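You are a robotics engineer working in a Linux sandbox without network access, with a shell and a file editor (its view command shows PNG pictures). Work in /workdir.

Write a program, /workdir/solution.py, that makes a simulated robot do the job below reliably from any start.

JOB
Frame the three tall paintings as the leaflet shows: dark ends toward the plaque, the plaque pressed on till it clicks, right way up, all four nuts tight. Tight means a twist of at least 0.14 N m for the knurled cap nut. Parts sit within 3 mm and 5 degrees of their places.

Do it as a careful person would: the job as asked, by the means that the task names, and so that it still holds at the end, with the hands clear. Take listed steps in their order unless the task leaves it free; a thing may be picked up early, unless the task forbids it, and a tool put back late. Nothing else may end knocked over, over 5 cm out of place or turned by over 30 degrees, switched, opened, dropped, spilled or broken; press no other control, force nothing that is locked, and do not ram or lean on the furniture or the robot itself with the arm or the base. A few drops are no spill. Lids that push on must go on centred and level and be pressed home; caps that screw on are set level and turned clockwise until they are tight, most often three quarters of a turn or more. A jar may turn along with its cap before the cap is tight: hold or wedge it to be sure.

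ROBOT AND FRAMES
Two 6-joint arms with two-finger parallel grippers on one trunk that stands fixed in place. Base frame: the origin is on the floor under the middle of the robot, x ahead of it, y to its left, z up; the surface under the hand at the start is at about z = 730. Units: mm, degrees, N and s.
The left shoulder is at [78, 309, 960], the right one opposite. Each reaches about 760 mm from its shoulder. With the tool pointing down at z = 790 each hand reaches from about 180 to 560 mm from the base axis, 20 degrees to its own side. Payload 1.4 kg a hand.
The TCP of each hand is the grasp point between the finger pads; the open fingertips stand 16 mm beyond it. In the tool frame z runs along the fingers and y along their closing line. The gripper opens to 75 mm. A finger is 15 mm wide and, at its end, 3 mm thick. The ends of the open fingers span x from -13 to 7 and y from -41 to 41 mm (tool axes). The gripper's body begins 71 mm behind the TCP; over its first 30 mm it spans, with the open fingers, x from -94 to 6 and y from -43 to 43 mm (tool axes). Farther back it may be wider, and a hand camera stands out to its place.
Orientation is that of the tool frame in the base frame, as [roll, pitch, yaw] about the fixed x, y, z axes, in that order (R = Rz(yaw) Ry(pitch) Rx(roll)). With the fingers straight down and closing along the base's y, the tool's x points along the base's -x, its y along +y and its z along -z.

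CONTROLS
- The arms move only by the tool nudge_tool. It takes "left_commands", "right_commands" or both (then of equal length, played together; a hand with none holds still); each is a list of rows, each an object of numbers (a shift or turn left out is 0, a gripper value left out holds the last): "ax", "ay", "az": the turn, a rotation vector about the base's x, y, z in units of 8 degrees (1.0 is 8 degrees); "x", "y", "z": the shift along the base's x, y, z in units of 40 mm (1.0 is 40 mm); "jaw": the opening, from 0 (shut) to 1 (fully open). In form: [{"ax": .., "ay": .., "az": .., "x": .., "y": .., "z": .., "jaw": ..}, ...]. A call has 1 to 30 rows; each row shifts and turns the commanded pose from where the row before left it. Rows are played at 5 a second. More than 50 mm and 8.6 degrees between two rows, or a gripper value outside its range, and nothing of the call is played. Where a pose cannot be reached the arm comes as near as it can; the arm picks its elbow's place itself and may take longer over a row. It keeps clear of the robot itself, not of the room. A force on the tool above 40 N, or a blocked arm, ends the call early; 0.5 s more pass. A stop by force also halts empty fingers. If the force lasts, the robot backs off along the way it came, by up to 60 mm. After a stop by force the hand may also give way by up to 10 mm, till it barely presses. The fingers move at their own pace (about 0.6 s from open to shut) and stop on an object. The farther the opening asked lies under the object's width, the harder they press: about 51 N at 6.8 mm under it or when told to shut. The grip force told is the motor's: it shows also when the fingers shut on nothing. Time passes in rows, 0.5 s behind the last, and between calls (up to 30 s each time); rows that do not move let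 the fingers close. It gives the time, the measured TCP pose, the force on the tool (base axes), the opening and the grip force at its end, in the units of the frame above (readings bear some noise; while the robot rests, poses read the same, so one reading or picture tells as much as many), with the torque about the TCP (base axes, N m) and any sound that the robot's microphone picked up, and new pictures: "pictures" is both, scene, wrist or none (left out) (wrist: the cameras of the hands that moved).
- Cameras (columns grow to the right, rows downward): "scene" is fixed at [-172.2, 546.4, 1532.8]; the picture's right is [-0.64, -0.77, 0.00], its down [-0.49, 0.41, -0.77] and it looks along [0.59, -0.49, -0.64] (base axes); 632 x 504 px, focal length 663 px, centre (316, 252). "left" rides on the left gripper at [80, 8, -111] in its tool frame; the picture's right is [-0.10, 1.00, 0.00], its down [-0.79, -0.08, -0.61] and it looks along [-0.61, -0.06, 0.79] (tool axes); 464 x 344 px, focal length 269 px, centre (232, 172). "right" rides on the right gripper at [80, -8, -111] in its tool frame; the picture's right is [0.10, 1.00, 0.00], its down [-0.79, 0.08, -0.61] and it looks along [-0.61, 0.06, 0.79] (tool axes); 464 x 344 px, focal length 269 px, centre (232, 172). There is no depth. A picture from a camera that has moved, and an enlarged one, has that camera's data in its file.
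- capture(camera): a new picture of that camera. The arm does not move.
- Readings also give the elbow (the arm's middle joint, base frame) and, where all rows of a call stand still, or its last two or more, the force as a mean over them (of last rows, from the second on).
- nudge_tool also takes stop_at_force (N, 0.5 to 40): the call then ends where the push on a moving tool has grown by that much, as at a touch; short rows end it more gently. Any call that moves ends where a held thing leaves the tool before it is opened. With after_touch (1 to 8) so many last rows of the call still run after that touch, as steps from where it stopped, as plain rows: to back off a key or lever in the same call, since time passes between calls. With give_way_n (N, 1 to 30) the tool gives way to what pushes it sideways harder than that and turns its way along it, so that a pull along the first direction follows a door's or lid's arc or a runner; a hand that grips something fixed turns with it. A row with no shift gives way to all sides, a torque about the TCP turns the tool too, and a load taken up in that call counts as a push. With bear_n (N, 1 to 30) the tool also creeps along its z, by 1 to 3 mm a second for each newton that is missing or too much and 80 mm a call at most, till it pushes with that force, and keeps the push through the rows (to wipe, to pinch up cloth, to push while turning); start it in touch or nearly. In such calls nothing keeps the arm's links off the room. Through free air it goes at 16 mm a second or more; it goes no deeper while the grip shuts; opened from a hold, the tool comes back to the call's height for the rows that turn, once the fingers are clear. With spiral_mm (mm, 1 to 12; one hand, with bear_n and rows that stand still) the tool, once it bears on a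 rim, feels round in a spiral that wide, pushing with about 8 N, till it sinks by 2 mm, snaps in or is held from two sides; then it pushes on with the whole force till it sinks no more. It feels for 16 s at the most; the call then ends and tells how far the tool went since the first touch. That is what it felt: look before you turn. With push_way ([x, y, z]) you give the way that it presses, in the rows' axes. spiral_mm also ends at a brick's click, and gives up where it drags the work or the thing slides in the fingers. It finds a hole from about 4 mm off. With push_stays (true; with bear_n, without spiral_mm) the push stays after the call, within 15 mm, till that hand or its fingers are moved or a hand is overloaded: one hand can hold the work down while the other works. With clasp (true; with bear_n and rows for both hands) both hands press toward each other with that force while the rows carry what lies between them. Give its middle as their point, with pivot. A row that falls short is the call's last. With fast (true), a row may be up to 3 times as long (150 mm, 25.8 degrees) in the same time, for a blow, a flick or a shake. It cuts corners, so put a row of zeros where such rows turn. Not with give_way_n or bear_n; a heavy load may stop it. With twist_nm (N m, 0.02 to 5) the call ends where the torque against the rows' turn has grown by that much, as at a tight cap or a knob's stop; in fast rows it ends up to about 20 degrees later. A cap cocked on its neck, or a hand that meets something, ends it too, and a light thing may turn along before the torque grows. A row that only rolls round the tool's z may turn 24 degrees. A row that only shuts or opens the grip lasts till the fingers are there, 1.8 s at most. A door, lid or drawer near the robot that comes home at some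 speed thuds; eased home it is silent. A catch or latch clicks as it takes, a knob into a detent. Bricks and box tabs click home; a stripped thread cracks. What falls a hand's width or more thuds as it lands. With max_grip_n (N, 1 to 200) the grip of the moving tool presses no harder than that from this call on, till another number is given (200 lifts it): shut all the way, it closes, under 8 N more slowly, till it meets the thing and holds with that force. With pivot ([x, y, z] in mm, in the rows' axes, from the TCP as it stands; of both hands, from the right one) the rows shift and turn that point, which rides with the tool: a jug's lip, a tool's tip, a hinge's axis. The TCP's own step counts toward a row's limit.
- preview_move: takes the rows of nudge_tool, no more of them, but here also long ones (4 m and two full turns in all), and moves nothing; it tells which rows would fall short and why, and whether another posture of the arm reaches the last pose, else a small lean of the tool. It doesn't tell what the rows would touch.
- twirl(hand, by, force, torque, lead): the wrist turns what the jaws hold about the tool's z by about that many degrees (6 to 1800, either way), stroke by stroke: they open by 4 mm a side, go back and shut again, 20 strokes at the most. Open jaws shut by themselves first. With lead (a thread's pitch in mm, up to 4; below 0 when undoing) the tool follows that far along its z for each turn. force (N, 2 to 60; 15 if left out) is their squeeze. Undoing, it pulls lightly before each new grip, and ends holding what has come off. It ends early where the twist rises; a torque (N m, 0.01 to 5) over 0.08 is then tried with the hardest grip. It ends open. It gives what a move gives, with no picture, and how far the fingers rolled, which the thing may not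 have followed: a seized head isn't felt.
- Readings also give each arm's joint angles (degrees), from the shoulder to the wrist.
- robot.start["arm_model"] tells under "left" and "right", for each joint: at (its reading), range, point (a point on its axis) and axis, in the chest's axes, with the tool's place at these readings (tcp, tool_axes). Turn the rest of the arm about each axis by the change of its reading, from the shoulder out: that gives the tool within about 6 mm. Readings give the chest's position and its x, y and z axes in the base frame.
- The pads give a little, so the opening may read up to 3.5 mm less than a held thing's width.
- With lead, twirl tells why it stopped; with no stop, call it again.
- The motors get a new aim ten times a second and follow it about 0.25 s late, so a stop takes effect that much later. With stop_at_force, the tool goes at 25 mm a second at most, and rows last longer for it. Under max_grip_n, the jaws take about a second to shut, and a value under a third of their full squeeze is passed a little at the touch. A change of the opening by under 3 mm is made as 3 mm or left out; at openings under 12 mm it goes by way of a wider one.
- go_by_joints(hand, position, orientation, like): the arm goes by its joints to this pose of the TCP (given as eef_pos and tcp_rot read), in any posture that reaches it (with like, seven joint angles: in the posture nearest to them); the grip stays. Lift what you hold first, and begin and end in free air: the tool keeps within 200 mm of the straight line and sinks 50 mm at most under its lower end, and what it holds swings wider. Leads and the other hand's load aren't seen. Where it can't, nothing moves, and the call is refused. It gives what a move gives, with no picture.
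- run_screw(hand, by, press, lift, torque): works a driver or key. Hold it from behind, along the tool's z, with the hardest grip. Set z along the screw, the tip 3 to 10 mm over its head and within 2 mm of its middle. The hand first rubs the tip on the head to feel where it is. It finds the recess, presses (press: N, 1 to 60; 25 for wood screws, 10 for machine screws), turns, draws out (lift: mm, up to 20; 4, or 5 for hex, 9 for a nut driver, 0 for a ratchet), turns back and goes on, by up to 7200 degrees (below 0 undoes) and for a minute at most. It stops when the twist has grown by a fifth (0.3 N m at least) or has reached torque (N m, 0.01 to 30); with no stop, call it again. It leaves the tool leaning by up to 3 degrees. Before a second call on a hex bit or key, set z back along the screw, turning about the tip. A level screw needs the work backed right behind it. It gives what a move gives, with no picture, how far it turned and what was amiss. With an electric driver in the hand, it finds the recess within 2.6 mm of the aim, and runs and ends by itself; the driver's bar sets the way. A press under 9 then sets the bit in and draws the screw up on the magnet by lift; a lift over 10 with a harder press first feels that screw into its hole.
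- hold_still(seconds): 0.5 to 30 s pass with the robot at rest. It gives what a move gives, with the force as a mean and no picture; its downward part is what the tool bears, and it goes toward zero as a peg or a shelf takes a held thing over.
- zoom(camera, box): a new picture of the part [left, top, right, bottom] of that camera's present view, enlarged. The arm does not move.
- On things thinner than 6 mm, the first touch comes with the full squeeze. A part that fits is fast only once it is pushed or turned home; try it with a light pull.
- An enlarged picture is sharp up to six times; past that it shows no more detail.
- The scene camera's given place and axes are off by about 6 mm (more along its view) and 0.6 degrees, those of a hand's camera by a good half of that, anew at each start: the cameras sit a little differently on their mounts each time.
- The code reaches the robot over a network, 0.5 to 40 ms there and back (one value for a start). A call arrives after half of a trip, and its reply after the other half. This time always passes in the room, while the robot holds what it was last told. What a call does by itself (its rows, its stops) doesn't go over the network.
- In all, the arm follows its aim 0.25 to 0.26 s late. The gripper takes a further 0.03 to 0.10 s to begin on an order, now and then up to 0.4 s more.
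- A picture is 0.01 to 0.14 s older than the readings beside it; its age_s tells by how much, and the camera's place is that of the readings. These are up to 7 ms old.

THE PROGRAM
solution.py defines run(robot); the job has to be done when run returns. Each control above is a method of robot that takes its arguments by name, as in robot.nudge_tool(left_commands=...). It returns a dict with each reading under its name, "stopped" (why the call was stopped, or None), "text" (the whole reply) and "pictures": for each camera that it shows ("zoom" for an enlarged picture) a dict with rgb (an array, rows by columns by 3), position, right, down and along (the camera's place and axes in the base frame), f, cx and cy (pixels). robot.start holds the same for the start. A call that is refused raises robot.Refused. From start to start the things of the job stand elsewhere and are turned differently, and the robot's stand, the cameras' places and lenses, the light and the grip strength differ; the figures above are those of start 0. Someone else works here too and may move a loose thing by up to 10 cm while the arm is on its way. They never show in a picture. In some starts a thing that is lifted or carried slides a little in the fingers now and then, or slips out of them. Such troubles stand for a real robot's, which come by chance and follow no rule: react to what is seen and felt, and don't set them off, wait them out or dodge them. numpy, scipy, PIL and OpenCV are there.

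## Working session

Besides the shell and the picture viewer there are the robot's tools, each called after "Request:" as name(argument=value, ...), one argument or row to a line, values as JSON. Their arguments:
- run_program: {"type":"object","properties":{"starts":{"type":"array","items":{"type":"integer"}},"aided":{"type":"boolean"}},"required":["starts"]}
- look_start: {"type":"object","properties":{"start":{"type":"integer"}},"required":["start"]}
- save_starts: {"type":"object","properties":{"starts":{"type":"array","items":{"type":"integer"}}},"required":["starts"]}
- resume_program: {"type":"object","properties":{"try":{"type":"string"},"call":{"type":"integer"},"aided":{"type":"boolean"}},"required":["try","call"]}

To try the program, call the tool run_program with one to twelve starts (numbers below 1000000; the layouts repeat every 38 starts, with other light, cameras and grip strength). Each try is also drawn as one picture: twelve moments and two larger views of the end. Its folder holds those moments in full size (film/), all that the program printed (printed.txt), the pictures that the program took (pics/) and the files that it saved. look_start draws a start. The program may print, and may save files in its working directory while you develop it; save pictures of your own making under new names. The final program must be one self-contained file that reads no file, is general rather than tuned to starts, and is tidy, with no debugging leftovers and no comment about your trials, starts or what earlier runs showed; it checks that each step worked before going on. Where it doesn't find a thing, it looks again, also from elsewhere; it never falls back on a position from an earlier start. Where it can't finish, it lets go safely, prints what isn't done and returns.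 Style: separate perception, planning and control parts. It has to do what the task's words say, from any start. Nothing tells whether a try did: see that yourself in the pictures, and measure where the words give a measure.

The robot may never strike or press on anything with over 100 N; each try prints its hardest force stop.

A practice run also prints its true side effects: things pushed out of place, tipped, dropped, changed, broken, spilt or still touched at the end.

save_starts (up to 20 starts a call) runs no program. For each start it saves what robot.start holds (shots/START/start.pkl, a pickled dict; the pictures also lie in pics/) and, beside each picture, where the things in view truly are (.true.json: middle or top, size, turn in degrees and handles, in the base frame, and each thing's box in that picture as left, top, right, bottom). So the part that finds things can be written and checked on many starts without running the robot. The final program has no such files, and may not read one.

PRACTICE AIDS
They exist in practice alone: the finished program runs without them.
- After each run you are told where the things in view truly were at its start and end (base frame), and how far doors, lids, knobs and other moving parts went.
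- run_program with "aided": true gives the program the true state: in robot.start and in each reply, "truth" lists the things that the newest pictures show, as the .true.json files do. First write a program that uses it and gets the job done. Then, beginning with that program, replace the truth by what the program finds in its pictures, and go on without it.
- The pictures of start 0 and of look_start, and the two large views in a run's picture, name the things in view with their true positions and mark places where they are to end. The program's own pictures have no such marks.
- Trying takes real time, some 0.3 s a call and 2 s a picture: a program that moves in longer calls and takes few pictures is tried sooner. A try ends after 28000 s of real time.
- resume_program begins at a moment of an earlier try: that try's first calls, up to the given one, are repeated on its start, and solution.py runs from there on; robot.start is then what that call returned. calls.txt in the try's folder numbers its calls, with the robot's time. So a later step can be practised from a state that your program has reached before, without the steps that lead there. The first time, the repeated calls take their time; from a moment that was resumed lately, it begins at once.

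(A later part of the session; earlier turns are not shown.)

```bash
cd /workdir; cat src/f_plan.py
```

```text
# ======================================================================
# Planning: where each part belongs, how to hold it and how to get it there
# ======================================================================


class Slot(NamedTuple):
    """A part's place on the board, and the height of its origin when it first meets what it goes onto."""
    kind: str
    local: np.ndarray
    entry: float


SLOTS = ([Slot('cleat', flat_pose(x, 10, BOARD_TOP, 90), PEG_TOP) for x in COLUMNS]
         + [Slot(colour + ' painting', flat_pose(x, 10, BOARD_TOP + 7, 90), BOARD_TOP + 14)
            for colour, x in zip(('orange', 'pink', 'blue'), COLUMNS)]
         + [Slot('plaque', flat_pose(0, PLAQUE_Y, BOARD_TOP), PIN_TOP - 2)]
         + [Slot('long rail', flat_pose(0, y, BOARD_TOP), STUD_TOP) for y in (STUD_Y, -STUD_Y)]
         + [Slot('short rail', flat_pose(x, 0, BOARD_TOP, 90), STUD_TOP - 12) for x in (STUD_X, -STUD_X)]
         + [Slot('nut', flat_pose(x, y, NUT_SEAT), STUD_TOP)
            for x, y in ((STUD_X, STUD_Y), (-STUD_X, -STUD_Y), (-STUD_X, STUD_Y), (STUD_X, -STUD_Y))])

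LEANS = (0, 8, 16, 24, 32, -10, -20, -30)
GRIP_DEPTH = {'cleat': 10, 'plaque': 8, 'rail': 11, 'nut': 13.5}
CARRY_HEIGHT, BODY_FRONT, STROKE = 62.0, 165.0, 40.0
PARKED = {'left': pose((290, 480, 930), TOOL_DOWN), 'right': pose((290, -480, 930), TOOL_DOWN)}


class Grasp(NamedTuple):
    """A hand, its tool pose in the part's frame, the part's width between the fingers and their opening before."""
    cost: float
    hand: str
    local: np.ndarray
    width: float
    opening: float


class Leg(NamedTuple):
    cost: float
    grasp: Grasp
    goal: np.ndarray


def pinches(tip, up, closing, width, cost):
    """Grasps from the side up, at all leans about the closing line, with the fingertips as low as the point tip."""
    upright = np.c_[np.cross(up, closing), closing, -up]
    for lean, hand in itertools.product(LEANS, BASES):
        R = upright @ rot(EY * -lean)
        origin = tip + up * 7.25 * abs(np.sin(np.radians(lean))) - R @ (-1.25, 0, FINGER_TIP)
        yield Grasp(cost + ((lean - 4) / 20) ** 2 * (1 + (lean < 0)), hand, pose(origin, R), width, width + 6)


def grasps(kind, T):
    """The ways to take a part that lies at T. Long parts are held so that the camera sees their near end."""
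    size, vertical = SHAPES[kind].size, T[2, :3]
    k = np.abs(vertical).argmax()
    up = np.eye(3)[k] * np.sign(vertical[k])
    closings = [side * axis for axis in np.eye(3) for side in (1, -1) if axis @ up == 0 and axis @ size < 62]
    if kind == 'nut' and abs(vertical[2]) > 0.98:
        closings = [rot(EZ * yaw) @ EX for yaw in range(0, 360, 20)]
    elif kind == 'nut':
        up, closings = vertical, [side * unit(np.cross(EZ, vertical)) for side in (1, -1)]
    found = []
    for closing in closings:
        back = np.cross(up, closing)
        height, width, length = (np.linalg.norm(size * axis) for axis in (up, closing, back))
        tip = EZ * size[2] / 2 + up * (height / 2 - min(GRIP_DEPTH.get(family(kind), 11), height - 2.5))
        for shift, cost in ((max(length / 2 - 53, 0), 0), (length / 2 - 35, 0.6))[:1 + (length > 100)]:
            found += pinches(tip + shift * back, up, closing, width, cost + 0.5 * (width > length + 4))
    return found


def alike(kind, T):
    """The poses in which a part looks as it does at T."""
    period = {'nut': 20, 'cleat': 180, 'rail': 180}.get(family(kind), 360)
    return [T @ flat_pose(0, 0, 0, yaw) for yaw in range(0, 360, period)]


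def lowest(kind, T):
    return apply(T, SHAPES[kind].points)[:, 2].min()


def levelled(thing):
    """A thing's pose, without a tilt that is too small to be sure of."""
    T = thing.T
    return flat_pose(*T[:3, 3], yaw_of(T)) if tilt_of(T) < (12 if thing.kind == 'nut' else 3) else T


def fallen(kind, T):
    """Where a part comes to stand that is let go at T, on one edge of its underside."""
    if not 10 < tilt_of(T) < 60:
        return T
    points = apply(T, SHAPES[kind].points)
    edge = points[points[:, 2] < points[:, 2].min() + 1].mean(0)
    return pose(edge, rot(unit(np.cross(T[:3, 2], EZ)) * tilt_of(T))) @ pose(-edge) @ T


def offset(world, thing, place):
    """A part's step from its place on the board, in the place's axes."""
    return step_between(np.eye(4), inv(world.board.T @ place) @ thing.T)


def top_end(world, thing, place):
    """How high the higher end of a part is over its place."""
    step = offset(world, thing, place)
    return step[2] + (thing.shape.size[0] / 2 - 9) * abs(np.radians(step[4]))


def carry_lift(kind, T):
    """How far a part at T must rise to clear everything."""
    return max(TABLE_Z + CARRY_HEIGHT - lowest(kind, T), 20)


def reach_cost(world, hand, T):
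    """How awkward the true tool pose T is for the arm; infinite where it can't be taken."""
    q = world.tools[hand].rough_reading_for(T)
    if q is None or apply(T, HAND_BULK)[:, 0].min() < BODY_FRONT:
        return np.inf
    margin = np.minimum(q - JOINT_LOW, JOINT_HIGH - q) - (0, 0, 6, 0, 0, 0)
    return np.inf if margin.min() < 2 else float((np.maximum(1 - margin / (20, 20, 30, 12, 20, 25), 0) ** 2).sum())


class Scene:
    """What stands in the way of a hand that works on one thing."""

    def __init__(self, world, thing):
        self.world, self.thing = world, thing
        self.bodies = [(shape, inv(T)) for shape, T in world.bodies(thing)]
        # A part that seems sunk in what it stands on shows by how much heights are misjudged around it.
        height = lowest(thing.kind, thing.T) - TABLE_Z if thing else 0
        self.sunk = TRAY_TOP - height if 3 < height < TRAY_TOP else max(-height, 0)
        self.ground = [(shape, inv(raised(T, -self.sunk))) for name, (shape, T) in world.fixtures.items() if name != 'mat']

    @staticmethod
    def gap(bodies, points):
        near = [(shape, back) for shape, back in bodies
                if (np.abs(apply(back, points[0])) < shape.size / 2 + 250).all()]
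        return min([shape.distance(apply(back, points)) for shape, back in near], default=99)

    def room(self, T, opening):
        """The room that the fingers have beside things; none where the hand meets the table or its bulk anything."""
        fingers, bulk = apply(T, finger_points(opening)), apply(T, HAND_BULK)
        below = min(fingers[:, 2].min() - TABLE_Z + self.sunk, self.gap(self.ground, fingers))
        if below < 1 or min(bulk[:, 2].min() - TABLE_Z, self.gap(self.bodies + self.ground, bulk)) < 7:
            return 0
        return min(self.gap(self.bodies, fingers), 3 * below)

    def best_opening(self, T, width):
        """The most room that the open fingers can have on both their sides, and the opening for it."""
        return max((min(self.room(T, width + 2 * gap), gap), width + 2 * gap) for gap in (7, 5, 4, 2.5, 1.5))

    def reach(self, grasp, T, lift):
        tool = T @ grasp.local
        cost = reach_cost(self.world, grasp.hand, tool)
        return cost if cost == np.inf else cost + reach_cost(self.world, grasp.hand, raised(tool, lift)) / 2

    def blind(self, grasp, T):
        """The share of a part at T that other things hide from the camera of the hand that takes it."""
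        eye, points = (T @ grasp.local @ self.world.cameras[grasp.hand].local)[:3, 3], apply(T, self.thing.shape.points[::7])
        return np.any([shape.hides(apply(back, points), apply(back, eye)) for shape, back in self.bodies], axis=0).mean()

    def picks(self):
        """The grasps that fit the thing where it lies, each with its best opening; the easiest first."""
        T, found = levelled(self.thing), []
        lift = carry_lift(self.thing.kind, T)
        for grasp in grasps(self.thing.kind, T):
            cost = self.reach(grasp, T, lift)
            if cost < np.inf:
                room, opening = self.best_opening(T @ grasp.local, grasp.width)
                if room > 1:
                    found.append(grasp._replace(cost=grasp.cost + cost + 2 / room + 2 * self.blind(grasp, T), opening=opening))
        return sorted(found, key=lambda grasp: grasp.cost)

    def best_leg(self, options, goals, bound=np.inf, stroke=0):
        """The cheapest leg to one of the goals, or None. From there the part must be able to turn by stroke."""
        best, lift = None, carry_lift(self.thing.kind, goals[0])
        for grasp, goal in itertools.product(options, goals):
            if grasp.cost >= bound:
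                break
            cost = grasp.cost + self.reach(grasp, goal, lift)
            if cost < bound and stroke:
                cost += self.reach(grasp, goal @ flat_pose(0, 0, 0, stroke), 0)
            if cost < bound:
                room = self.room(goal @ grasp.local, grasp.width + 1)
                cost += 2 / (room + 1) if room > 0.3 else np.inf
            if cost < bound:
                best, bound = Leg(cost, grasp, goal), cost
        return best


def resting_places(world, thing, turns, keep_out):
    """Free level places for the thing, turned in one of these ways: on the mat, a tray or, failing these, the paintings."""
    cells = {name: footprint(*body) for name, body in world.fixtures.items()}
    tray = cells['green tray'] | cells['yellow tray']
    level = (tray | cells['mat']) & (cv2.morphologyEx(np.uint8(tray), cv2.MORPH_GRADIENT, np.ones((9, 9))) == 0)
    taken = [footprint(shape, T, 0) for shape, T in world.bodies(thing) + keep_out] + [cells['leaflet']]
    level, free = (MAP_STEP * cv2.distanceTransform(np.uint8(mask), cv2.DIST_L2, 3)
                   for mask in (level, ~np.any(taken, axis=0)))
    middles = np.argwhere(level[::8, ::8] > 0) * 8
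    body = (grid(np.linspace(-0.5, 0.5, 15), (-0.5, 0, 0.5), (-0.5, 0.5))) * thing.shape.size
    places = []
    for R in turns:
        under = np.clip(middles[:, None] + (body @ R.T)[:, :2] / MAP_STEP, 0, np.array(MAP_X.shape) - 1).astype(int)
        space = free[under[..., 0], under[..., 1]].min(1)
        fits = (level[under[..., 0], under[..., 1]].min(1) > 0) & (space > 14)
        for (i, j), gap in zip(middles[fits], space[fits]):
            T = pose((MAP_X[i, j], MAP_Y[i, j], 0) - R[:, 2] * thing.shape.size[2] / 2, R)
            places.append((np.hypot(*(T[:2, 3] - thing.T[:2, 3])) / 400 + 20 / min(gap, 40), T, tray[i, j]))
    places = [(cost, raised(T, TABLE_Z + TRAY_TOP * on_tray - lowest(thing.kind, T))) for cost, T, on_tray in places]
    if upright(thing) and sum(t.kind.endswith('painting') and t.parent is world.board for t in world.things) == 3:
        spots = [world.board.T @ flat_pose(x, 10, PAINTING_TOP, yaw) for x in COLUMNS for yaw in (0, 90, 180, 270)
                 if x == 0 or thing.kind == 'nut']
        places += [(3.0, T) for T in spots]
    return sorted(places, key=lambda place: place[0])


def upright(thing):
    return tilt_of(thing.T) < (12 if thing.kind == 'nut' else 40)


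def righted(thing):
    """Orientations in which a thing that is let go falls upright or, from its back, onto its side."""
    R = thing.T[:3, :3]
    if upright(thing):
        return [np.eye(3)]
    if tilt_of(thing.T) > 135:
        return [R @ rot(axis * turn) for axis in (EX, EY) for turn in (55, -55) if axis is EX or thing.kind == 'nut']
    return [rot(unit(np.cross(R[:, 2], EZ)) * (tilt_of(thing.T) - left)) @ R for left in (0, 26, 38)]


def plan_rest(world, thing, picks, onward=None, keep_out=()):
    """A leg to a free place, from which one of the grasps onward, if given, can take the thing again."""
    scene, best, tried = Scene(world, thing), None, 0
    round_part = thing.kind == 'nut' and upright(thing)
    turns = [rot(EZ * yaw) @ R for R in righted(thing) for yaw in range(0, 360, 360 if round_part else 30)]
    for cost, T in resting_places(world, thing, turns, list(keep_out)):
        bound, goals = best.cost if best else np.inf, alike(thing.kind, T) if round_part else [T]
        if tried > 60 or cost >= bound:
            break
        if onward:
            second = scene.best_leg(onward, alike(thing.kind, T), bound - cost)
            if not second:
                continue
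            cost += second.cost
        first = scene.best_leg(picks, goals, bound - cost)
        best = first._replace(cost=first.cost + cost) if first else best
        tried += best is not None
    return best


def varied(options, count):
    """The first grasps of each hand that differ in more than their turn about a nut's axis."""
    chosen = {}
    for grasp in options:
        key = grasp.hand, round(grasp.local[2, 2], 2), round(grasp.local[2, 0], 2), round(np.hypot(*grasp.local[:2, 3]))
        chosen.setdefault(key, grasp)
    return list(chosen.values())[:count]


def plan_leg(world, thing, slot):
    """The next leg of a part's way to its slot, and whether it ends there."""
    scene, goal = Scene(world, thing), world.board.T @ slot.local
    picks = scene.picks()
    if not upright(thing):
        return plan_rest(world, thing, picks), False
    if thing.kind == 'nut':
        picks = varied(picks, 12)
    direct = scene.best_leg(picks, alike(thing.kind, goal), stroke=-STROKE * (thing.kind == 'nut'))
    if direct and direct.cost < 6:
        return direct, True
    onward = [grasp._replace(cost=leg.cost) for grasp in grasps(thing.kind, goal)
              for leg in [scene.best_leg([grasp], [goal], stroke=-STROKE * (thing.kind == 'nut'))] if leg]
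    onward.sort(key=lambda grasp: grasp.cost)
    relay = onward and plan_rest(world, thing, picks[:12], varied(onward, 6) if thing.kind == 'nut' else onward[:10])
    return (direct, True) if direct and not (relay and relay.cost < direct.cost + 2) else (relay or None, False)


def free_turn(scene, hand, T, centre, opening):
    """How far the true tool pose T can turn clockwise about the upright line through centre."""
    for turn in range(0, 210, 10):
        there = swung(T, centre, -turn)
        if reach_cost(scene.world, hand, there) > 1.2 or scene.room(raised(there, 2), opening) < 1:
            break
    return turn - 10


def plan_stroke(world, nut):
    """The grasp from which a nut on its stud can be turned best, and by how much; or None."""
    scene, T, options = Scene(world, nut), levelled(nut), []
    for grasp in grasps('nut', T):
        if reach_cost(world, grasp.hand, T @ grasp.local) < 1.2 < reach_cost(world, grasp.hand, swung(T @ grasp.local, T[:3, 3], 20)):
            turn = free_turn(scene, grasp.hand, T @ grasp.local, T[:3, 3], grasp.width + 20)
            options += [(grasp.cost - turn / 40, grasp._replace(opening=grasp.width + 20), turn)] * (turn >= 30)
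    return min(options, key=lambda option: option[0])[1:] if options else None


def vantage(world, hand, point, yaw, lean, distance):
    """A free tool pose, with about that yaw and lean, from which the hand's camera looks at a point; or None."""
    camera, scene = camera_in_tool(hand), Scene(world, None)
    options = grid((0, 25, -25, 50, -50, 75, -75), range(-27, 40, 3), (0, 30, 60))
    for turn, tried, farther in sorted(options, key=lambda o: abs(o[0]) / 2 + abs(o[1] - lean) + o[2] / 4):
        R = rot(EZ * (yaw + turn)) @ rot(EY * -tried) @ TOOL_DOWN
        T = pose(point - R @ (camera[:3, 3] + (distance + farther) * unit(camera[:3, 2] + 0.17 * camera[:3, 1])), R)
        if (reach_cost(world, hand, T) < 1 and apply(T, finger_points(FULL_OPENING))[:, 2].min() > TABLE_Z + CARRY_HEIGHT
                and Scene.gap(scene.ground, apply(T, HAND_BULK)) > 20):
            return T
    return None


def table_edge(world):
    shape, T = world.fixtures['mat']
    return apply(T, shape.corners())[:, 0].min() - 22


def board_hull(start, end):
    """Bodies that cover the board's way between two poses."""
    step = step_between(start, end)
    return [(SHAPES['board'], moved(start, step * share)) for share in np.linspace(0, 1, 8)]


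def working_pose(world):
    """Where to slide the board: near the robot, wholly on the table and between the trays."""
    T, shape = world.board.T, world.board.shape
    trays = [(body, inv(at)) for name, (body, at) in world.fixtures.items() if name.endswith('tray')]
    outline = shape.points[shape.points[:, 2] == 2]
    skew, options = wrap(yaw_of(T), 90), []
    for share, y in itertools.product((0, 0.5, 1), np.arange(-40, 41, 5) + world.fixtures['mat'][1][1, 3]):
        goal = flat_pose(0, y, TABLE_Z, yaw_of(T) - share * skew)
        goal[0, 3] = max(table_edge(world) + 4 - apply(goal, outline)[:, 0].min(), 385)
        gap = min(Scene.gap(trays, apply(at, outline)) for _, at in board_hull(T, goal)[3:])
        studs = apply(goal, grid((-STUD_X, STUD_X), (-STUD_Y, STUD_Y), [0]))[:, :2]
        far = max(min(np.linalg.norm(stud - base[:2]) for base in BASES.values()) for stud in studs)
        options.append((far / 20 + max(280 - studs[:, 0].min(), 0) / 6 - min(gap, 17) + abs(share * skew) / 20 + abs(y - T[1, 3]) / 40, goal))
    return min(options, key=lambda option: option[0])[1]


def plan_slide(world, goal):
    """A leg that takes the board by two of its pegs and slides it to goal."""
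    board = world.board
    scene = Scene(world, board)
    studs = [(block_shape((8, 8, STUD_TOP), 1000), flat_pose(x, y, 0)) for x, y, _ in grid((-STUD_X, STUD_X), (-STUD_Y, STUD_Y), [0])]
    legs = []
    for x, y, side in itertools.product((-32, 32), PEG_ROWS, (-1, 1)):
        for grasp in pinches(np.array([x, y, BOARD_TOP + 2.5]), EZ, side * EX, 70, 0):
            cost = grasp.cost + scene.reach(grasp, board.T, 50) + scene.reach(grasp, goal, 50)
            if cost < np.inf:
                legs.append(Leg(cost, grasp._replace(opening=FULL_OPENING), goal))
    for leg in sorted(legs, key=lambda leg: leg.cost):
        hand = apply(leg.grasp.local, np.r_[finger_points(FULL_OPENING), HAND_BULK])
        if (min(scene.room(T @ leg.grasp.local, FULL_OPENING) for T in (board.T, goal)) > 4
                and Scene.gap([(shape, inv(T)) for shape, T in studs], hand) > 8):
            return leg
    return None


def safe_path(world, hand, start, end, held):
    """Joint readings from start to end that keep the hand, and the points that it holds, off table, leaflet and robot."""
    tool, points = world.tools[hand], np.r_[finger_points(FULL_OPENING), HAND_BULK, held]
    leaflet = inv(world.fixtures['leaflet'][1]) if 'leaflet' in world.fixtures else pose((-9999, 0, 0))

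    def excess(q):
        p = apply(tool.true_pose(q, np.zeros(6)), points)
        x, y, _ = apply(leaflet, p).T
        return np.maximum([TABLE_Z + CARRY_HEIGHT - p[:, 2].min(), BODY_FRONT - p[:, 0].min(),
                           np.minimum(x + 65, 340 - np.abs(y)).max()], 0)

    step = step_between(forward(hand, start), forward(hand, end))
    count = int(max(np.linalg.norm(step[:3]) / 24, np.linalg.norm(step[3:]) / 5, np.abs(end - start).max() / 5)) + 2
    first, last, path = excess(start), excess(end), []
    for share in (1 - np.cos(np.linspace(0, np.pi, count + 1)[1:])) / 2:
        q = start + share * (end - start)
        low, near, far = np.maximum(excess(q) - first - share * (last - first), 0)
        clear = inverse(hand, shifted(forward(hand, q), (near - far, 0, low)))
        path.append(q if clear is None else clear)
    return path
```

```bash
cd /workdir; cat src/g_control.py; cat src/dev_main.py src/exp13.py
```

```text
# ======================================================================
# Control: moving soft, sticky joints to where the cameras say the hand must be
# ======================================================================

# Per joint, in degrees: how far the command must lead to move it, when held or as a one-row kick; upward and downward.
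LEADS = np.array([[(0.25, 1.15, 0.55, 0.7, 0.6, 0.52), (0.25, 1.4, 0.9, 0.74, 0.6, 0.52)],
                  [(0.25, 2.0, 0.9, 0.98, 0.95, 0.76), (0.25, 2.5, 1.8, 1.1, 0.95, 0.83)]])
KICK_YIELD = np.array([1, 0.6, 0.42, 0.4, 0.34, 0.36])
SCATTER = np.array([0.1, 0.25, 0.35, 0.13, 0.09, 0.08])
STIFFNESS = np.radians([80, 80, 80, 40, 10, 10])
SHAKE = np.c_[np.zeros((6, 3)), np.array([(1, 1, 0), (-1, 0, 1), (0, -1, -1), (-1, 1, 0), (1, 0, -1), (0, -1, 1)]) * (1.7, 1.6, 1.2)]
ROW_KEYS, ROW_UNITS = ('x', 'y', 'z', 'ax', 'ay', 'az'), np.array([40, 40, 40, 8, 8, 8])


class Setback(Exception):
    """A step didn't work; the part in question has to be looked at afresh."""


def lead(move):
    return np.where(move > 0, LEADS[0, 0], -LEADS[0, 1]) * (np.abs(move) > 0.2)


def gauge(T, at, tolerances, slant=(0, 0)):
    """Measures a step of the tool pose T in tolerances of the pose at; steps along the slant count as upright ones."""
    shear = np.eye(6)
    shear[:2, 2] = -np.asarray(slant)
    return np.diag(1 / np.asarray(tolerances, float)) @ both(at[:3, :3].T) @ shear @ lever(T, at)


def pad_gauge(T, tolerances):
    """A gauge at the fingertips of the tool pose T, with tolerances along the pads, across them and in height."""
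    across = unit(T[:3, 1] * (1, 1, 0))
    return gauge(T, pose(apply(T, PAD[:3, 3]), np.c_[np.cross(across, EZ), across, EZ]), (*tolerances, 3, 3, 2))


class Arms:
    """Both arms, of which one works while the other is parked."""

    def __init__(self, robot, world):
        self.robot, self.world = robot, world
        self.leads = {hand: LEADS.copy() for hand in BASES}
        self.hand, self.command, self.opening, self.twist, self.snaps = None, None, None, 0.0, 0
        self.reply = robot.start

    @property
    def tool(self):
        return self.world.tools[self.hand]

    def read(self, reply):
        self.reply, self.opening = reply, reply[self.hand + '_opening']
        self.snaps += any(line.startswith('heard') and ('snap' in line or 'click' in line)
                          for line in reply['text'].splitlines())
        R = Rotation.from_euler('xyz', reply[self.hand + '_tcp_rot'], degrees=True).as_matrix()
        joints = inverse(self.hand, pose(reply[self.hand + '_eef_pos'], R))
        self.tool.joints = self.tool.joints if joints is None else joints
        self.tool.lag, self.twist = self.command - self.tool.joints, reply[self.hand + '_moment'][2]

    def park_both(self):
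        for self.hand in BASES:
            self.command = inverse(self.hand, PARKED[self.hand])
            self.sync(self.command)

    def use(self, hand):
        if hand != self.hand:
            self.travel(PARKED[self.hand])
            self.hand = hand
            self.command = self.tool.joints
            self.sync(self.command)

    def sync(self, joints):
        """Goes to these joint readings by an absolute command, so that the command is known again."""
        T = forward(self.hand, joints)
        angles = Rotation.from_matrix(T[:3, :3]).as_euler('xyz', degrees=True)
        try:
            self.robot.go_by_joints(hand=self.hand, position=T[:3, 3].tolist(), orientation=angles.tolist())
            self.command = joints
        except self.robot.Refused as refusal:
            note('REFUSED', refusal)
        self.read(self.robot.hold_still(seconds=0.5))

    def play(self, path, opening=None, **options):
        """Commands the joint angles in path, one set a row. Returns whether the arm could follow."""
        rows, last = [], forward(self.hand, self.command)
        path = np.clip(path, JOINT_LOW - 1, JOINT_HIGH + 1)
        for q in path:
            step = step_between(last, forward(self.hand, q))
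            parts = int(max(np.linalg.norm(step[:3]) / 48, np.linalg.norm(step[3:]) / 8.3)) + 1
            rows += [dict(zip(ROW_KEYS, (step / parts / ROW_UNITS).tolist())) for _ in range(parts)]
            last = forward(self.hand, q)
        if opening is not None:
            rows[0]['jaw'] = float(np.clip(opening / FULL_OPENING, 0, 1))
        self.command = path[-1]
        for first in range(0, len(rows), 30):
            self.read(self.robot.nudge_tool(**{self.hand + '_commands': rows[first:first + 30]}, **options))
            stopped = self.reply['stopped']
            if stopped or 'short by' in self.reply['text']:
                self.command = self.tool.joints
                self.sync(self.command)
                if stopped:
                    raise Setback(f'the arm was stopped ({stopped})')
                return False
        return True

    def view(self, picture):
        mount = self.world.cameras[self.hand].local
        return self.world.aim(View(self.hand, picture, self.tool.joints, self.tool.lag, self.opening, mount))

    def look(self):
        return self.view(self.robot.capture(camera=self.hand)['pictures'][self.hand])

    def close_up(self, view, point, times):
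        """An enlarged picture of what lies about a point of the present view."""
        half = view.size / 2 / times
        middle = np.clip(view.project(point)[0], half, view.size - half)
        box = np.r_[middle - half, middle + half].astype(int).tolist()
        return self.view(self.robot.zoom(camera=self.hand, box=box)['pictures']['zoom'])

    def reading_for(self, T):
        joints = self.tool.reading_for(T, np.zeros(6))
        if joints is None:
            raise Setback('a place is out of reach')
        return joints

    def travel(self, T, held=None, opening=None):
        """A long move, above everything, to the true tool pose T."""
        start, end = self.tool.joints, self.reading_for(T)
        points = apply(held.local, held.shape.corners()) if held else np.zeros((0, 3))
        path = safe_path(self.world, self.hand, start, end, points)
        self.play([q + lead(end - start) for q in [start] + path], opening)
        if np.abs(self.tool.joints - end).max() > 15:
            raise Setback('the arm got stuck on its way')
        self.sync(np.clip(end + lead(end - start), JOINT_LOW, JOINT_HIGH))

    def glide(self, T, pace=10.0):
        """A straight move to the true tool pose T, good to a few millimetres."""
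        end = self.reading_for(T)
        start, ahead = forward(self.hand, self.tool.joints), lead(end - self.tool.joints)
        step = step_between(start, forward(self.hand, end))
        count = int(max(np.linalg.norm(step[:3]) / pace, np.linalg.norm(step[3:]) / 5)) + 1
        path = [inverse(self.hand, moved(start, step * k / count)) for k in range(count)] + [end] * 2
        self.play([q + ahead for q in path if q is not None] + [end])

    def miss(self, T, measure):
        return np.linalg.norm(measure @ step_between(self.tool.T, T))

    def steer(self, T, measure):
        """One small move towards T with those joints that are worth their scatter. Learns the leads that they need."""
        q, before, leads = self.tool.joints, self.tool.angles, self.leads[self.hand]
        J, miss, options = measure @ jacobian(self.hand, q), measure @ step_between(self.tool.T, T), []
        for used in grid(*[(0, 1)] * 6)[1:]:
            move = np.linalg.solve((J * used).T @ (J * used) + 0.02 * np.eye(6), (J * used).T @ miss)
            options.append((np.sum((J @ move - miss) ** 2) + 0.7 * np.sum((J * used * SCATTER) ** 2), move))
        move = min(options, key=lambda option: option[0])[1]
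        if np.abs(move).max() > 15:
            raise Setback('the hand is far from where it should be')
        kicked = (np.abs(move) < 0.6) & (np.arange(6) > 0)
        way = kicked.astype(int), (move < 0).astype(int), np.arange(6)
        ahead, count = np.sign(move) * leads[way], int(np.abs(move).max() / 1.5) + 1
        path = [q + (ahead + move * min(k / count, 1)) * ~kicked for k in range(count + 3)]
        path[count // 2 + 1] = np.where(kicked, q + ahead + move / KICK_YIELD, path[count // 2 + 1])
        if self.play(path + [q + move + ahead * np.eye(6)[0]]):
            short = np.clip((move - self.tool.angles + before) * np.sign(move), -0.5, 0.5)
            learnt = leads[way] + 0.4 * short / np.where(kicked, KICK_YIELD, 1)
            leads[way] = np.clip(learnt, 0.5 * LEADS[way], 1.6 * LEADS[way])
            note('   steer', move.round(2), (move - self.tool.angles + before).round(2))

    def servo(self, T, measure, tries=5):
        """Steers until the readings put the tool within the tolerances of T."""
        for _ in range(tries):
            if self.miss(T, measure) < 1:
                break
            self.steer(T, measure)

    def sweep(self, at):
        """The shift of the pose at, which rides with the tool, for one degree of each joint."""
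        return (lever(self.tool.T, at) @ jacobian(self.hand, self.tool.joints))[:3]

    def slant(self, at):
        """The sideways shift of the pose at for each millimetre that the shoulder alone lifts it."""
        way = self.sweep(at)[:, 1]
        return way[:2] / way[2]

    def press(self, drop, force, at, shake=False):
        """Lowers the tool from the shoulder by drop, then bears down with force at the pose at."""
        sink = -self.sweep(at)[2]
        down = self.tool.joints + np.eye(6)[1] * (self.leads[self.hand][0, 0, 1] + drop / sink[1])
        strain, count = np.degrees(sink) * force / 1000 / STIFFNESS, int(force / 3) + 1
        path = [down] * 2 + [down + strain * (k + 1) / count for k in range(count)]
        self.play(path + list(path[-1] + SHAKE) * shake + [path[-1]] * 2)

    def swivel(self, T, centre, turn, rise=0.0):
        """Moves as the true tool pose T does when it turns about the upright line through centre and rises."""
        count = int(abs(turn) / 7.6) + 1
        path = np.array([self.reading_for(raised(swung(T, centre, turn * k), rise * k)) for k in np.linspace(0, 1, count + 1)])
        rate = np.gradient(path, axis=0) * count / abs(turn)
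        self.play(path + np.where(rate > 0, *LEADS[0]) * np.clip(rate / 0.02, -1, 1))

    def grip(self, opening, squeeze=200):
        """Takes the strain out of the arm, then sets the fingers."""
        self.play([self.tool.joints])
        self.play([self.command] * 2, opening, max_grip_n=squeeze)

    def withdraw(self, lift):
        """Lifts the hand straight up, with care over the first stretch."""
        T = self.tool.T
        for height in (7, 15):
            self.steer(raised(T, height), pad_gauge(T, (1.5, 0.7, 3)))
        self.glide(raised(T, lift))
import os, time, pickle, traceback
np.set_printoptions(precision=2,suppress=True,linewidth=200)
REC=None
def note(*a):
    with open('notes.txt','a') as f: print(f'[{REC.n}]',*[round(float(x),2) if isinstance(x,(float,np.floating)) else x for x in a],file=f)
KNOWN=('left_','right_','chest','time','truth')
class Rec:
    def __init__(self, robot, n=0):
        self.robot=robot; self.start=robot.start; self.Refused=robot.Refused; self.n=n; self.log={n:('start',{},self.slim(robot.start))}
    def slim(self,r):
        out={k:v for k,v in r.items() if k not in('pictures','arm_model')}
        out['pictures']={c:{**{k:v for k,v in p.items() if k!='rgb'},'png':cv2.imencode('.jpg',p['rgb'],[1,95,cv2.IMWRITE_JPEG_SAMPLING_FACTOR,cv2.IMWRITE_JPEG_SAMPLING_FACTOR_444])[1].tobytes()} for c,p in (r.get('pictures') or {}).items()}
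        return out
    def __getattr__(self,name):
        if name.startswith('__'): raise AttributeError(name)
        f=getattr(self.robot,name)
        def call(**kw):
            r=f(**kw); self.n+=1; self.log[self.n]=(name,kw,self.slim(r))
            m=[l for l in r['text'].split('\n') if l and not l.startswith(KNOWN) and 'allow a turn' not in l and '.png' not in l and l!='taken']
            if r.get('stopped') or m: note('!!',name,r.get('stopped'),m)
            return r
        return call
    def save(self): pickle.dump(self.log,open('log.pkl','wb'))
OWN=('left_','right_','chest','time','truth')
class Rec:
    def __init__(self, robot, n=0):
        self.robot=robot; self.start=robot.start; self.Refused=robot.Refused; self.n=n; self.log={n:('start',{},self.slim(robot.start))}
    def slim(self,r):
        out={k:v for k,v in r.items() if k not in('pictures','arm_model')}
        out['pictures']={c:{**{k:v for k,v in p.items() if k!='rgb'},'png':cv2.imencode('.jpg',p['rgb'],[1,95,cv2.IMWRITE_JPEG_SAMPLING_FACTOR,cv2.IMWRITE_JPEG_SAMPLING_FACTOR_444])[1].tobytes()} for c,p in (r.get('pictures') or {}).items()}
        return out
    def __getattr__(self,name):
        if name.startswith('__'): raise AttributeError(name)
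        f=getattr(self.robot,name)
        def call(**kw):
            r=f(**kw); self.n+=1; self.log[self.n]=(name,kw,self.slim(r))
            m=[l for l in r['text'].split('\n') if l and not l.startswith(KNOWN) and 'allow a turn' not in l and '.png' not in l and l!='taken']
            if r.get('stopped') or m: note('!!',name,r.get('stopped'),m)
            return r
        return call
    def save(self): pickle.dump(self.log,open('log.pkl','wb'))
import io
class Pk(pickle.Pickler):
    def persistent_id(self,o):
        if isinstance(o,Rec): return 'REC'
        if isinstance(o,type) and globals().get(o.__name__) is o and o.__name__ in OWN: return o.__name__
    def reducer_override(self,o):
        if type(o).__name__ in OWN and not isinstance(o,(tuple,type)): return make,(type(o).__name__,),vars(o)
        if o is make: return str,('MAKE',)
        return NotImplemented
OWN=('Job','Lookout','Fitter','Arms','World','Frame','Thing','Tool','Shape','View')
def checkpoint(job,tag):
    import sys,types
    m=sys.modules.setdefault('devmod',types.ModuleType('devmod'))
    for k in OWN+('Slot','Grasp','Leg'): globals()[k].__module__='devmod'; setattr(m,k,globals()[k])
    robot,job.arms.robot=job.arms.robot,None; reply,job.arms.reply=job.arms.reply,None
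    pickle.dump(job,open(f'ck_{REC.n}.pkl','wb')); job.arms.robot=robot; job.arms.reply=reply; note('CHECKPOINT',tag,'t',reply['time'],'cpu',time.process_time())
def restore(path):
    import sys,types
    m=sys.modules.setdefault('devmod',types.ModuleType('devmod'))
    for k in OWN+('Slot','Grasp','Leg'): globals()[k].__module__='devmod'; setattr(m,k,globals()[k])
    job=pickle.load(open(path,'rb')); job.arms.robot=REC; return job
OVER={}
_absorb=World.absorb
def absorb(self,views,things,**o):
    r=_absorb(self,views,things,**o)
    if len(views)==1 and REC:
        v=views[0]; OVER[REC.n]=[visible_edges(v,t.shape,t.T,self.bodies(t))[0] for t in things] if self.aim2(v) else None
    return r
def aim2(self,v):
    v.T=self.tools[v.hand].true_pose(v.joints,v.lag)@self.cameras[v.hand].local; return True
World.absorb=absorb; World.aim2=aim2
_save=Rec.save
def save(self): _save(self); pickle.dump(OVER,open('over.pkl','wb'))
Rec.save=save
def run(robot):
    global REC,JOB
    REC=Rec(robot)
    try:
        JOB=job=Job(REC); job.arms.park_both(); note('stock',job.lookout.take_stock(),len(job.world.things)); checkpoint(job,'stock')
        job.persist(job.bring_board_near); checkpoint(job,'slid')
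        for slot in SLOTS:
            if not job.persist(job.fill,slot,tries=7): note('GAVE UP'); break
            checkpoint(job,slot.kind); REC.save()
            if slot.kind=='nut':
                if not job.persist(job.fitter.tighten,job.fitted[-1],tries=3): note('GAVE UP'); break
                checkpoint(job,'tight')
        else: note('ALL DONE')
        job.arms.travel(PARKED[job.arms.hand])
    except BaseException: note(traceback.format_exc())
    REC.save()
```

```bash
cd /workdir; sed -n 1,260p src/h_job.py
```

```text
# ======================================================================
# Looking about: where to point the cameras, and what to conclude
# ======================================================================

# Points on the right half of the table that the survey looks at, with the hand's yaw and lean; the left half mirrors them.
SURVEY = [(330, -430, -20, -15), (520, -430, -10, 0), (520, -220, 5, 0), (330, -220, 10, -15), (350, -20, 30, -10),
          (500, 0, 30, 0), (440, 0, 85, -20), (450, -130, 85, -20), (460, -260, 85, -20), (460, -380, 80, -20),
          (440, -490, 70, -20)]


class Lookout:
    def __init__(self, world, arms):
        self.world, self.arms = world, arms

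    def survey(self, shift=0):
        views = []
        for hand in sorted(BASES, key=lambda hand: hand != self.arms.hand):
            side = 1 if hand == 'right' else -1
            self.arms.use(hand)
            for x, y, yaw, lean in SURVEY:
                T = vantage(self.world, hand, np.array([x + shift, y * side, TABLE_Z + 15]), yaw * side, lean, 290)
                if T is not None:
                    self.arms.travel(T, opening=FULL_OPENING)
                    views.append(self.arms.look())
        return views

    def take_stock(self):
        """Finds the board, the parts and what stands around them. Returns whether there is a board to work on."""
        world, views = self.world, []
        for shift in (0, 50, -40):
            views += self.survey(shift)
            for hand in BASES:
                world.fit_mount([view for view in views if view.hand == hand])
            if world.casts or find_board(world, views):
                for hand in BASES:
                    world.casts[hand] = colour_cast([world.aim(view) for view in views if view.hand == hand], world.board)
                for _ in range(2):
                    lacking = Counter(slot.kind for slot in SLOTS) - Counter(thing.kind for thing in world.things)
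                    find_parts(world, views, lacking.elements())
                if find_fixtures(world, views):
                    return True
        return False

    def look_at(self, point, distance, turn=0):
        """A view of a point, with the working hand if that is near enough, else with the other; or None."""
        def remoteness(hand):
            return np.linalg.norm(point[:2] - BASES[hand][:2]) - 150 * (hand == self.arms.hand)

        for hand in sorted(BASES, key=remoteness):
            x, y, _ = point - BASES[hand]
            T = vantage(self.world, hand, point, np.degrees(np.arctan2(y, x)) + turn, 0, distance)
            if T is not None:
                self.arms.use(hand)
                self.arms.travel(T, opening=FULL_OPENING)
                return self.arms.look()
        return None

    def watch(self, *things, view=None):
        """Observes these things, the board and what is near the hand in one picture. Returns their matches."""
        world, view = self.world, view or self.arms.look()
        shown = [thing for thing in world.things if thing in things or thing is world.board
                 or np.linalg.norm(thing.middle - self.arms.tool.T[:3, 3]) < 150]
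        for thing in shown:
            world.loosen(thing, thing.slack() * 0.04 ** 2)
        matches = dict(zip(shown, world.absorb([view], shown, restless=True)))
        return [matches[thing] for thing in things]

    def examine(self, thing):
        """Looks from close by how a loose part lies. Returns whether it is there."""
        world, views, matches = self.world, [], []
        for turn in (0, 60, -60):
            view = self.look_at(thing.middle, 170 + thing.shape.size[0] / 3, turn)
            if view is None:
                continue
            matches += self.watch(thing, view=view)
            views.append(self.arms.close_up(view, thing.middle, 2.5) if thing.shape.size[0] < 70 else view)
            if len(views) > (thing.kind == 'nut'):
                break
        views = [world.aim(view) for view in views]
        known = fit_edges(views, thing.shape, thing.T, thing.doubt((0.5,) * 6), world.bodies(thing))
        ground = lowest(thing.kind, thing.T) - TABLE_Z
        fit = identify(views, thing.kind, (*thing.middle[:2], yaw_of(thing.T)), world.bodies(thing), ground)
        note('examine', thing.kind, thing.middle, tilt_of(thing.T), *matches, known.match, fit.match, tilt_of(fit.T), fit.T[:3, 3])
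        if fit.match > known.match + 0.04:
            world.put(thing, None, fit.T, FOUND_SPREAD.get(family(thing.kind), USUAL_SPREAD))
            world.absorb(views, [thing])
        if max(known.match, fit.match) < LEAST_MATCH.get(thing.kind, 0.45):
            return False
        if thing.kind == 'plaque' and upright(thing):
            reads = reading_way(views[0], thing.T)
            note('reads', reads)
            if abs(reads) < 0.3:
                raise Setback("the plaque's title can't be read")
            world.put(thing, None, thing.T @ flat_pose(0, 0, 0, 180 * (reads < 0)), (1, 1, 1, 0.5, 0.5, 1))
        return True

    def look_around(self, point):
        spots = [(0, 0, 0), (-70, 0, 0), (0, 90, 50), (70, 0, 0), (0, -90, -50)]
        views = [self.look_at(np.array([point[0] + x, point[1] + y, TABLE_Z + 15]), 270, turn) for x, y, turn in spots]
        return [view for view in views if view]

    def keep_board(self):
        """Makes sure of the board's place, and searches for it if it has been moved."""
        board = self.world.board
        view = self.look_at(board.middle, 290)
        if view and (self.watch(board, view=view)[0] or 0) > 0.55:
            return
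        note('board lost')
        if not (find_board(self.world, self.look_around(board.middle)) or find_board(self.world, self.survey())):
            raise Setback("the board can't be found")

    def search(self, kind, near=None):
        """Looks for a loose part around a point, then everywhere. Returns whether it was found."""
        world, count = self.world, len(self.world.things)
        for wide in (False, True) if near is not None else (True,):
            if wide:
                views, area = self.survey(np.random.uniform(-40, 50)), True
            else:
                views, area = self.look_around(near), np.hypot(MAP_X - near[0], MAP_Y - near[1]) < 190
            for ground in (TRAY_TOP / 2, PAINTING_TOP):
                find_parts(world, views, [kind], area, ground)
                if len(world.things) > count:
                    note('found', kind, world.things[-1].middle, tilt_of(world.things[-1].T), wide, ground)
                    return True
        return False

    def nut_height(self, nut):
        """How high a nut that the hand hovers over stands above its seat."""
        view = self.arms.look()
        self.world.loosen(nut, nut.doubt((0.1, 0.1, 0.5, 0.3, 0.3, 0)))
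        self.world.loosen(self.world.board, self.world.board.slack() * 0.02)
        matches = self.watch(nut, view=view) + self.world.absorb([self.arms.close_up(view, nut.middle, 3)], [nut])
        if max(match or 0 for match in matches) < LEAST_MATCH['nut']:
            raise Setback("the nut isn't seen on its stud")
        return nut.local[2, 3] - NUT_SEAT

    def seated(self, thing, place):
        """Looks whether a part sits in its place on the board."""
        world, matches = self.world, []
        world.put(thing, world.board, place, (0.8, 0.8, 0.7, 0.5, 0.4, 0.5))
        matches += self.watch(thing)
        for turn in (50, -50):
            view = self.look_at(thing.middle, 190 + thing.shape.size[0] / 3, turn)
            matches += self.watch(thing, view=view) if view else []
            off = np.linalg.norm(apply(thing.local, thing.shape.corners()) - apply(place, thing.shape.corners()), axis=1).max()
            note('seated?', *matches, off, offset(world, thing, place))
            if (matches[-1] or 0) > LEAST_MATCH.get(thing.kind, 0.45) + 0.1 and off < 3.5:
                return True
        return False


# ======================================================================
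# Handling: taking, setting down and fitting the parts
# ======================================================================


# The squeeze (N) with which nuts are turned, and the twist (N m) beyond that of free turning that shows them tight.
TURNING_GRIP, TIGHT_TWIST = 36.0, 0.18


class Fitter:
    def __init__(self, world, arms, lookout):
        self.world, self.arms, self.lookout = world, arms, lookout
        self.held, self.grasp, self.origin = None, None, None

    def follow(self, thing, planned):
        """Looks at a thing that the hand is about to take; if it shows, it must still be where the plan had it."""
        match, = self.lookout.watch(thing)
        note('follow', match, step_between(planned, thing.T))
        if match is not None and match < LEAST_MATCH.get(thing.kind, 0.45) or np.linalg.norm(thing.T[:3, 3] - planned[:3, 3]) > 8:
            raise Setback(f'the {thing.kind} is no longer where it was')

    def close_on(self, thing, grasp, lift):
        arms, planned = self.arms, thing.T

        def above(height):
            return raised(levelled(thing) @ grasp.local, height)

        arms.use(grasp.hand)
        arms.travel(above(lift), opening=grasp.opening)
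        self.follow(thing, planned)
        arms.glide(above(21))
        gap, along = (grasp.opening - grasp.width) / 2, 1.5 if thing.kind == 'nut' else 3
        for height, tolerances in ((16, (4, gap / 3, 3)), (0, (along, max(gap / 2, 1.5), 1.5))):
            self.follow(thing, planned)
            arms.servo(above(height), pad_gauge(above(height), tolerances))
        self.follow(thing, planned)
        if arms.miss(above(0), pad_gauge(above(0), (along + 3, gap + 1, 4))) > 1:
            raise Setback(f"the fingers didn't get around the {thing.kind}")
        self.pinch(thing, grasp)

    def pinch(self, thing, grasp, squeeze=200):
        self.arms.grip(0, squeeze)
        if not -4.5 < self.arms.opening - grasp.width < 2.5:
            note('grip', self.arms.opening - grasp.width)
            self.arms.grip(grasp.opening)
            raise Setback(f'the fingers missed the {thing.kind}')

    def pick(self, thing, grasp):
        arms, lift, nominal = self.arms, carry_lift(thing.kind, thing.T), inv(grasp.local)
        self.close_on(thing, grasp, lift)
        self.held, self.grasp, self.origin, arms.snaps = thing, grasp, thing.T, 0
        step = step_between(nominal, inv(arms.tool.T) @ thing.T) * (1, 0, 1, 0, 1, 0)
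        self.world.put(thing, arms.tool, moved(nominal, step), (0.7, 0.25, 0.7, 0.5, 1.0, 0.4), PAD)
        arms.withdraw(lift)
        self.check_hold('lifted')

    def check_hold(self, tag):
        """Looks at the held part, which may have slid in the fingers or out of them."""
        thing = self.held
        if self.arms.opening < self.grasp.width - 6:
            raise Setback(f'the {thing.kind} slipped out of the fingers')
        match, board = self.lookout.watch(thing, self.world.board)
        if (match or 0) < LEAST_MATCH.get(thing.kind, 0.45):
            self.world.loosen(thing, thing.slack() * 6)
            match, board = self.lookout.watch(thing, self.world.board)
        note(tag, match, board, offset(self.world, thing, self.place) if tag != 'lifted' and tag != 'rest' else '',
             step_between(inv(self.grasp.local) @ inv(PAD @ inv(PAD)), thing.local)[[0, 2, 4, 5]])
        if (match or 0) < LEAST_MATCH.get(thing.kind, 0.45):
            raise Setback(f"the {thing.kind} doesn't sit well in the fingers")
        return board

    def carry(self, goal):
        self.arms.travel(raised(goal, carry_lift(self.held.kind, goal)) @ inv(self.held.local), self.held)

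    def release(self):
        """Opens the fingers as far as there is room and takes the hand away, sideways first if one finger lies low."""
        arms, thing, T = self.arms, self.held, self.arms.tool.T
        arms.grip(Scene(self.world, thing).best_opening(T, self.grasp.width)[1])
        self.world.put(thing, None, fallen(thing.kind, thing.T), FOUND_SPREAD.get(family(thing.kind), USUAL_SPREAD))
        self.held = None
        if abs(T[2, 1]) > 0.4:
            arms.glide(shifted(T, -35 * unit(T[:3, 2] * (1, 1, 0))), pace=3)
        arms.withdraw(carry_lift(thing.kind, thing.T))

    def set_down(self, goal):
        arms, thing = self.arms, self.held
        self.carry(goal)
        self.lookout.watch(thing)
        arms.glide(raised(goal, 9) @ inv(thing.local))
        T = raised(goal, 3) @ inv(thing.local)
        arms.servo(T, pad_gauge(T, (4, 4, 2)), 2)
        arms.press(lowest(thing.kind, thing.T) - lowest(thing.kind, goal) + 1.5, 0, thing.T)
        note('set down', step_between(goal, thing.T))
        self.release()

    def let_go(self):
        """After a setback: lifts the hand, and puts what it still holds in a free place or back where it came from."""
        arms, thing = self.arms, self.held
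        if thing and arms.opening < 5:
            T, self.held = thing.T, None
            self.world.put(thing, None, flat_pose(*T[:2, 3], TABLE_Z + TRAY_TOP / 2, yaw_of(T)), USUAL_SPREAD)
        elif thing and self.clicked():
            self.release()
        height = apply(arms.tool.T, finger_points(FULL_OPENING))[:, 2].min() - TABLE_Z - 15 * bool(self.held)
        if height < CARRY_HEIGHT - 5:
            arms.withdraw(max(CARRY_HEIGHT - height, 20))
        if self.held:
```

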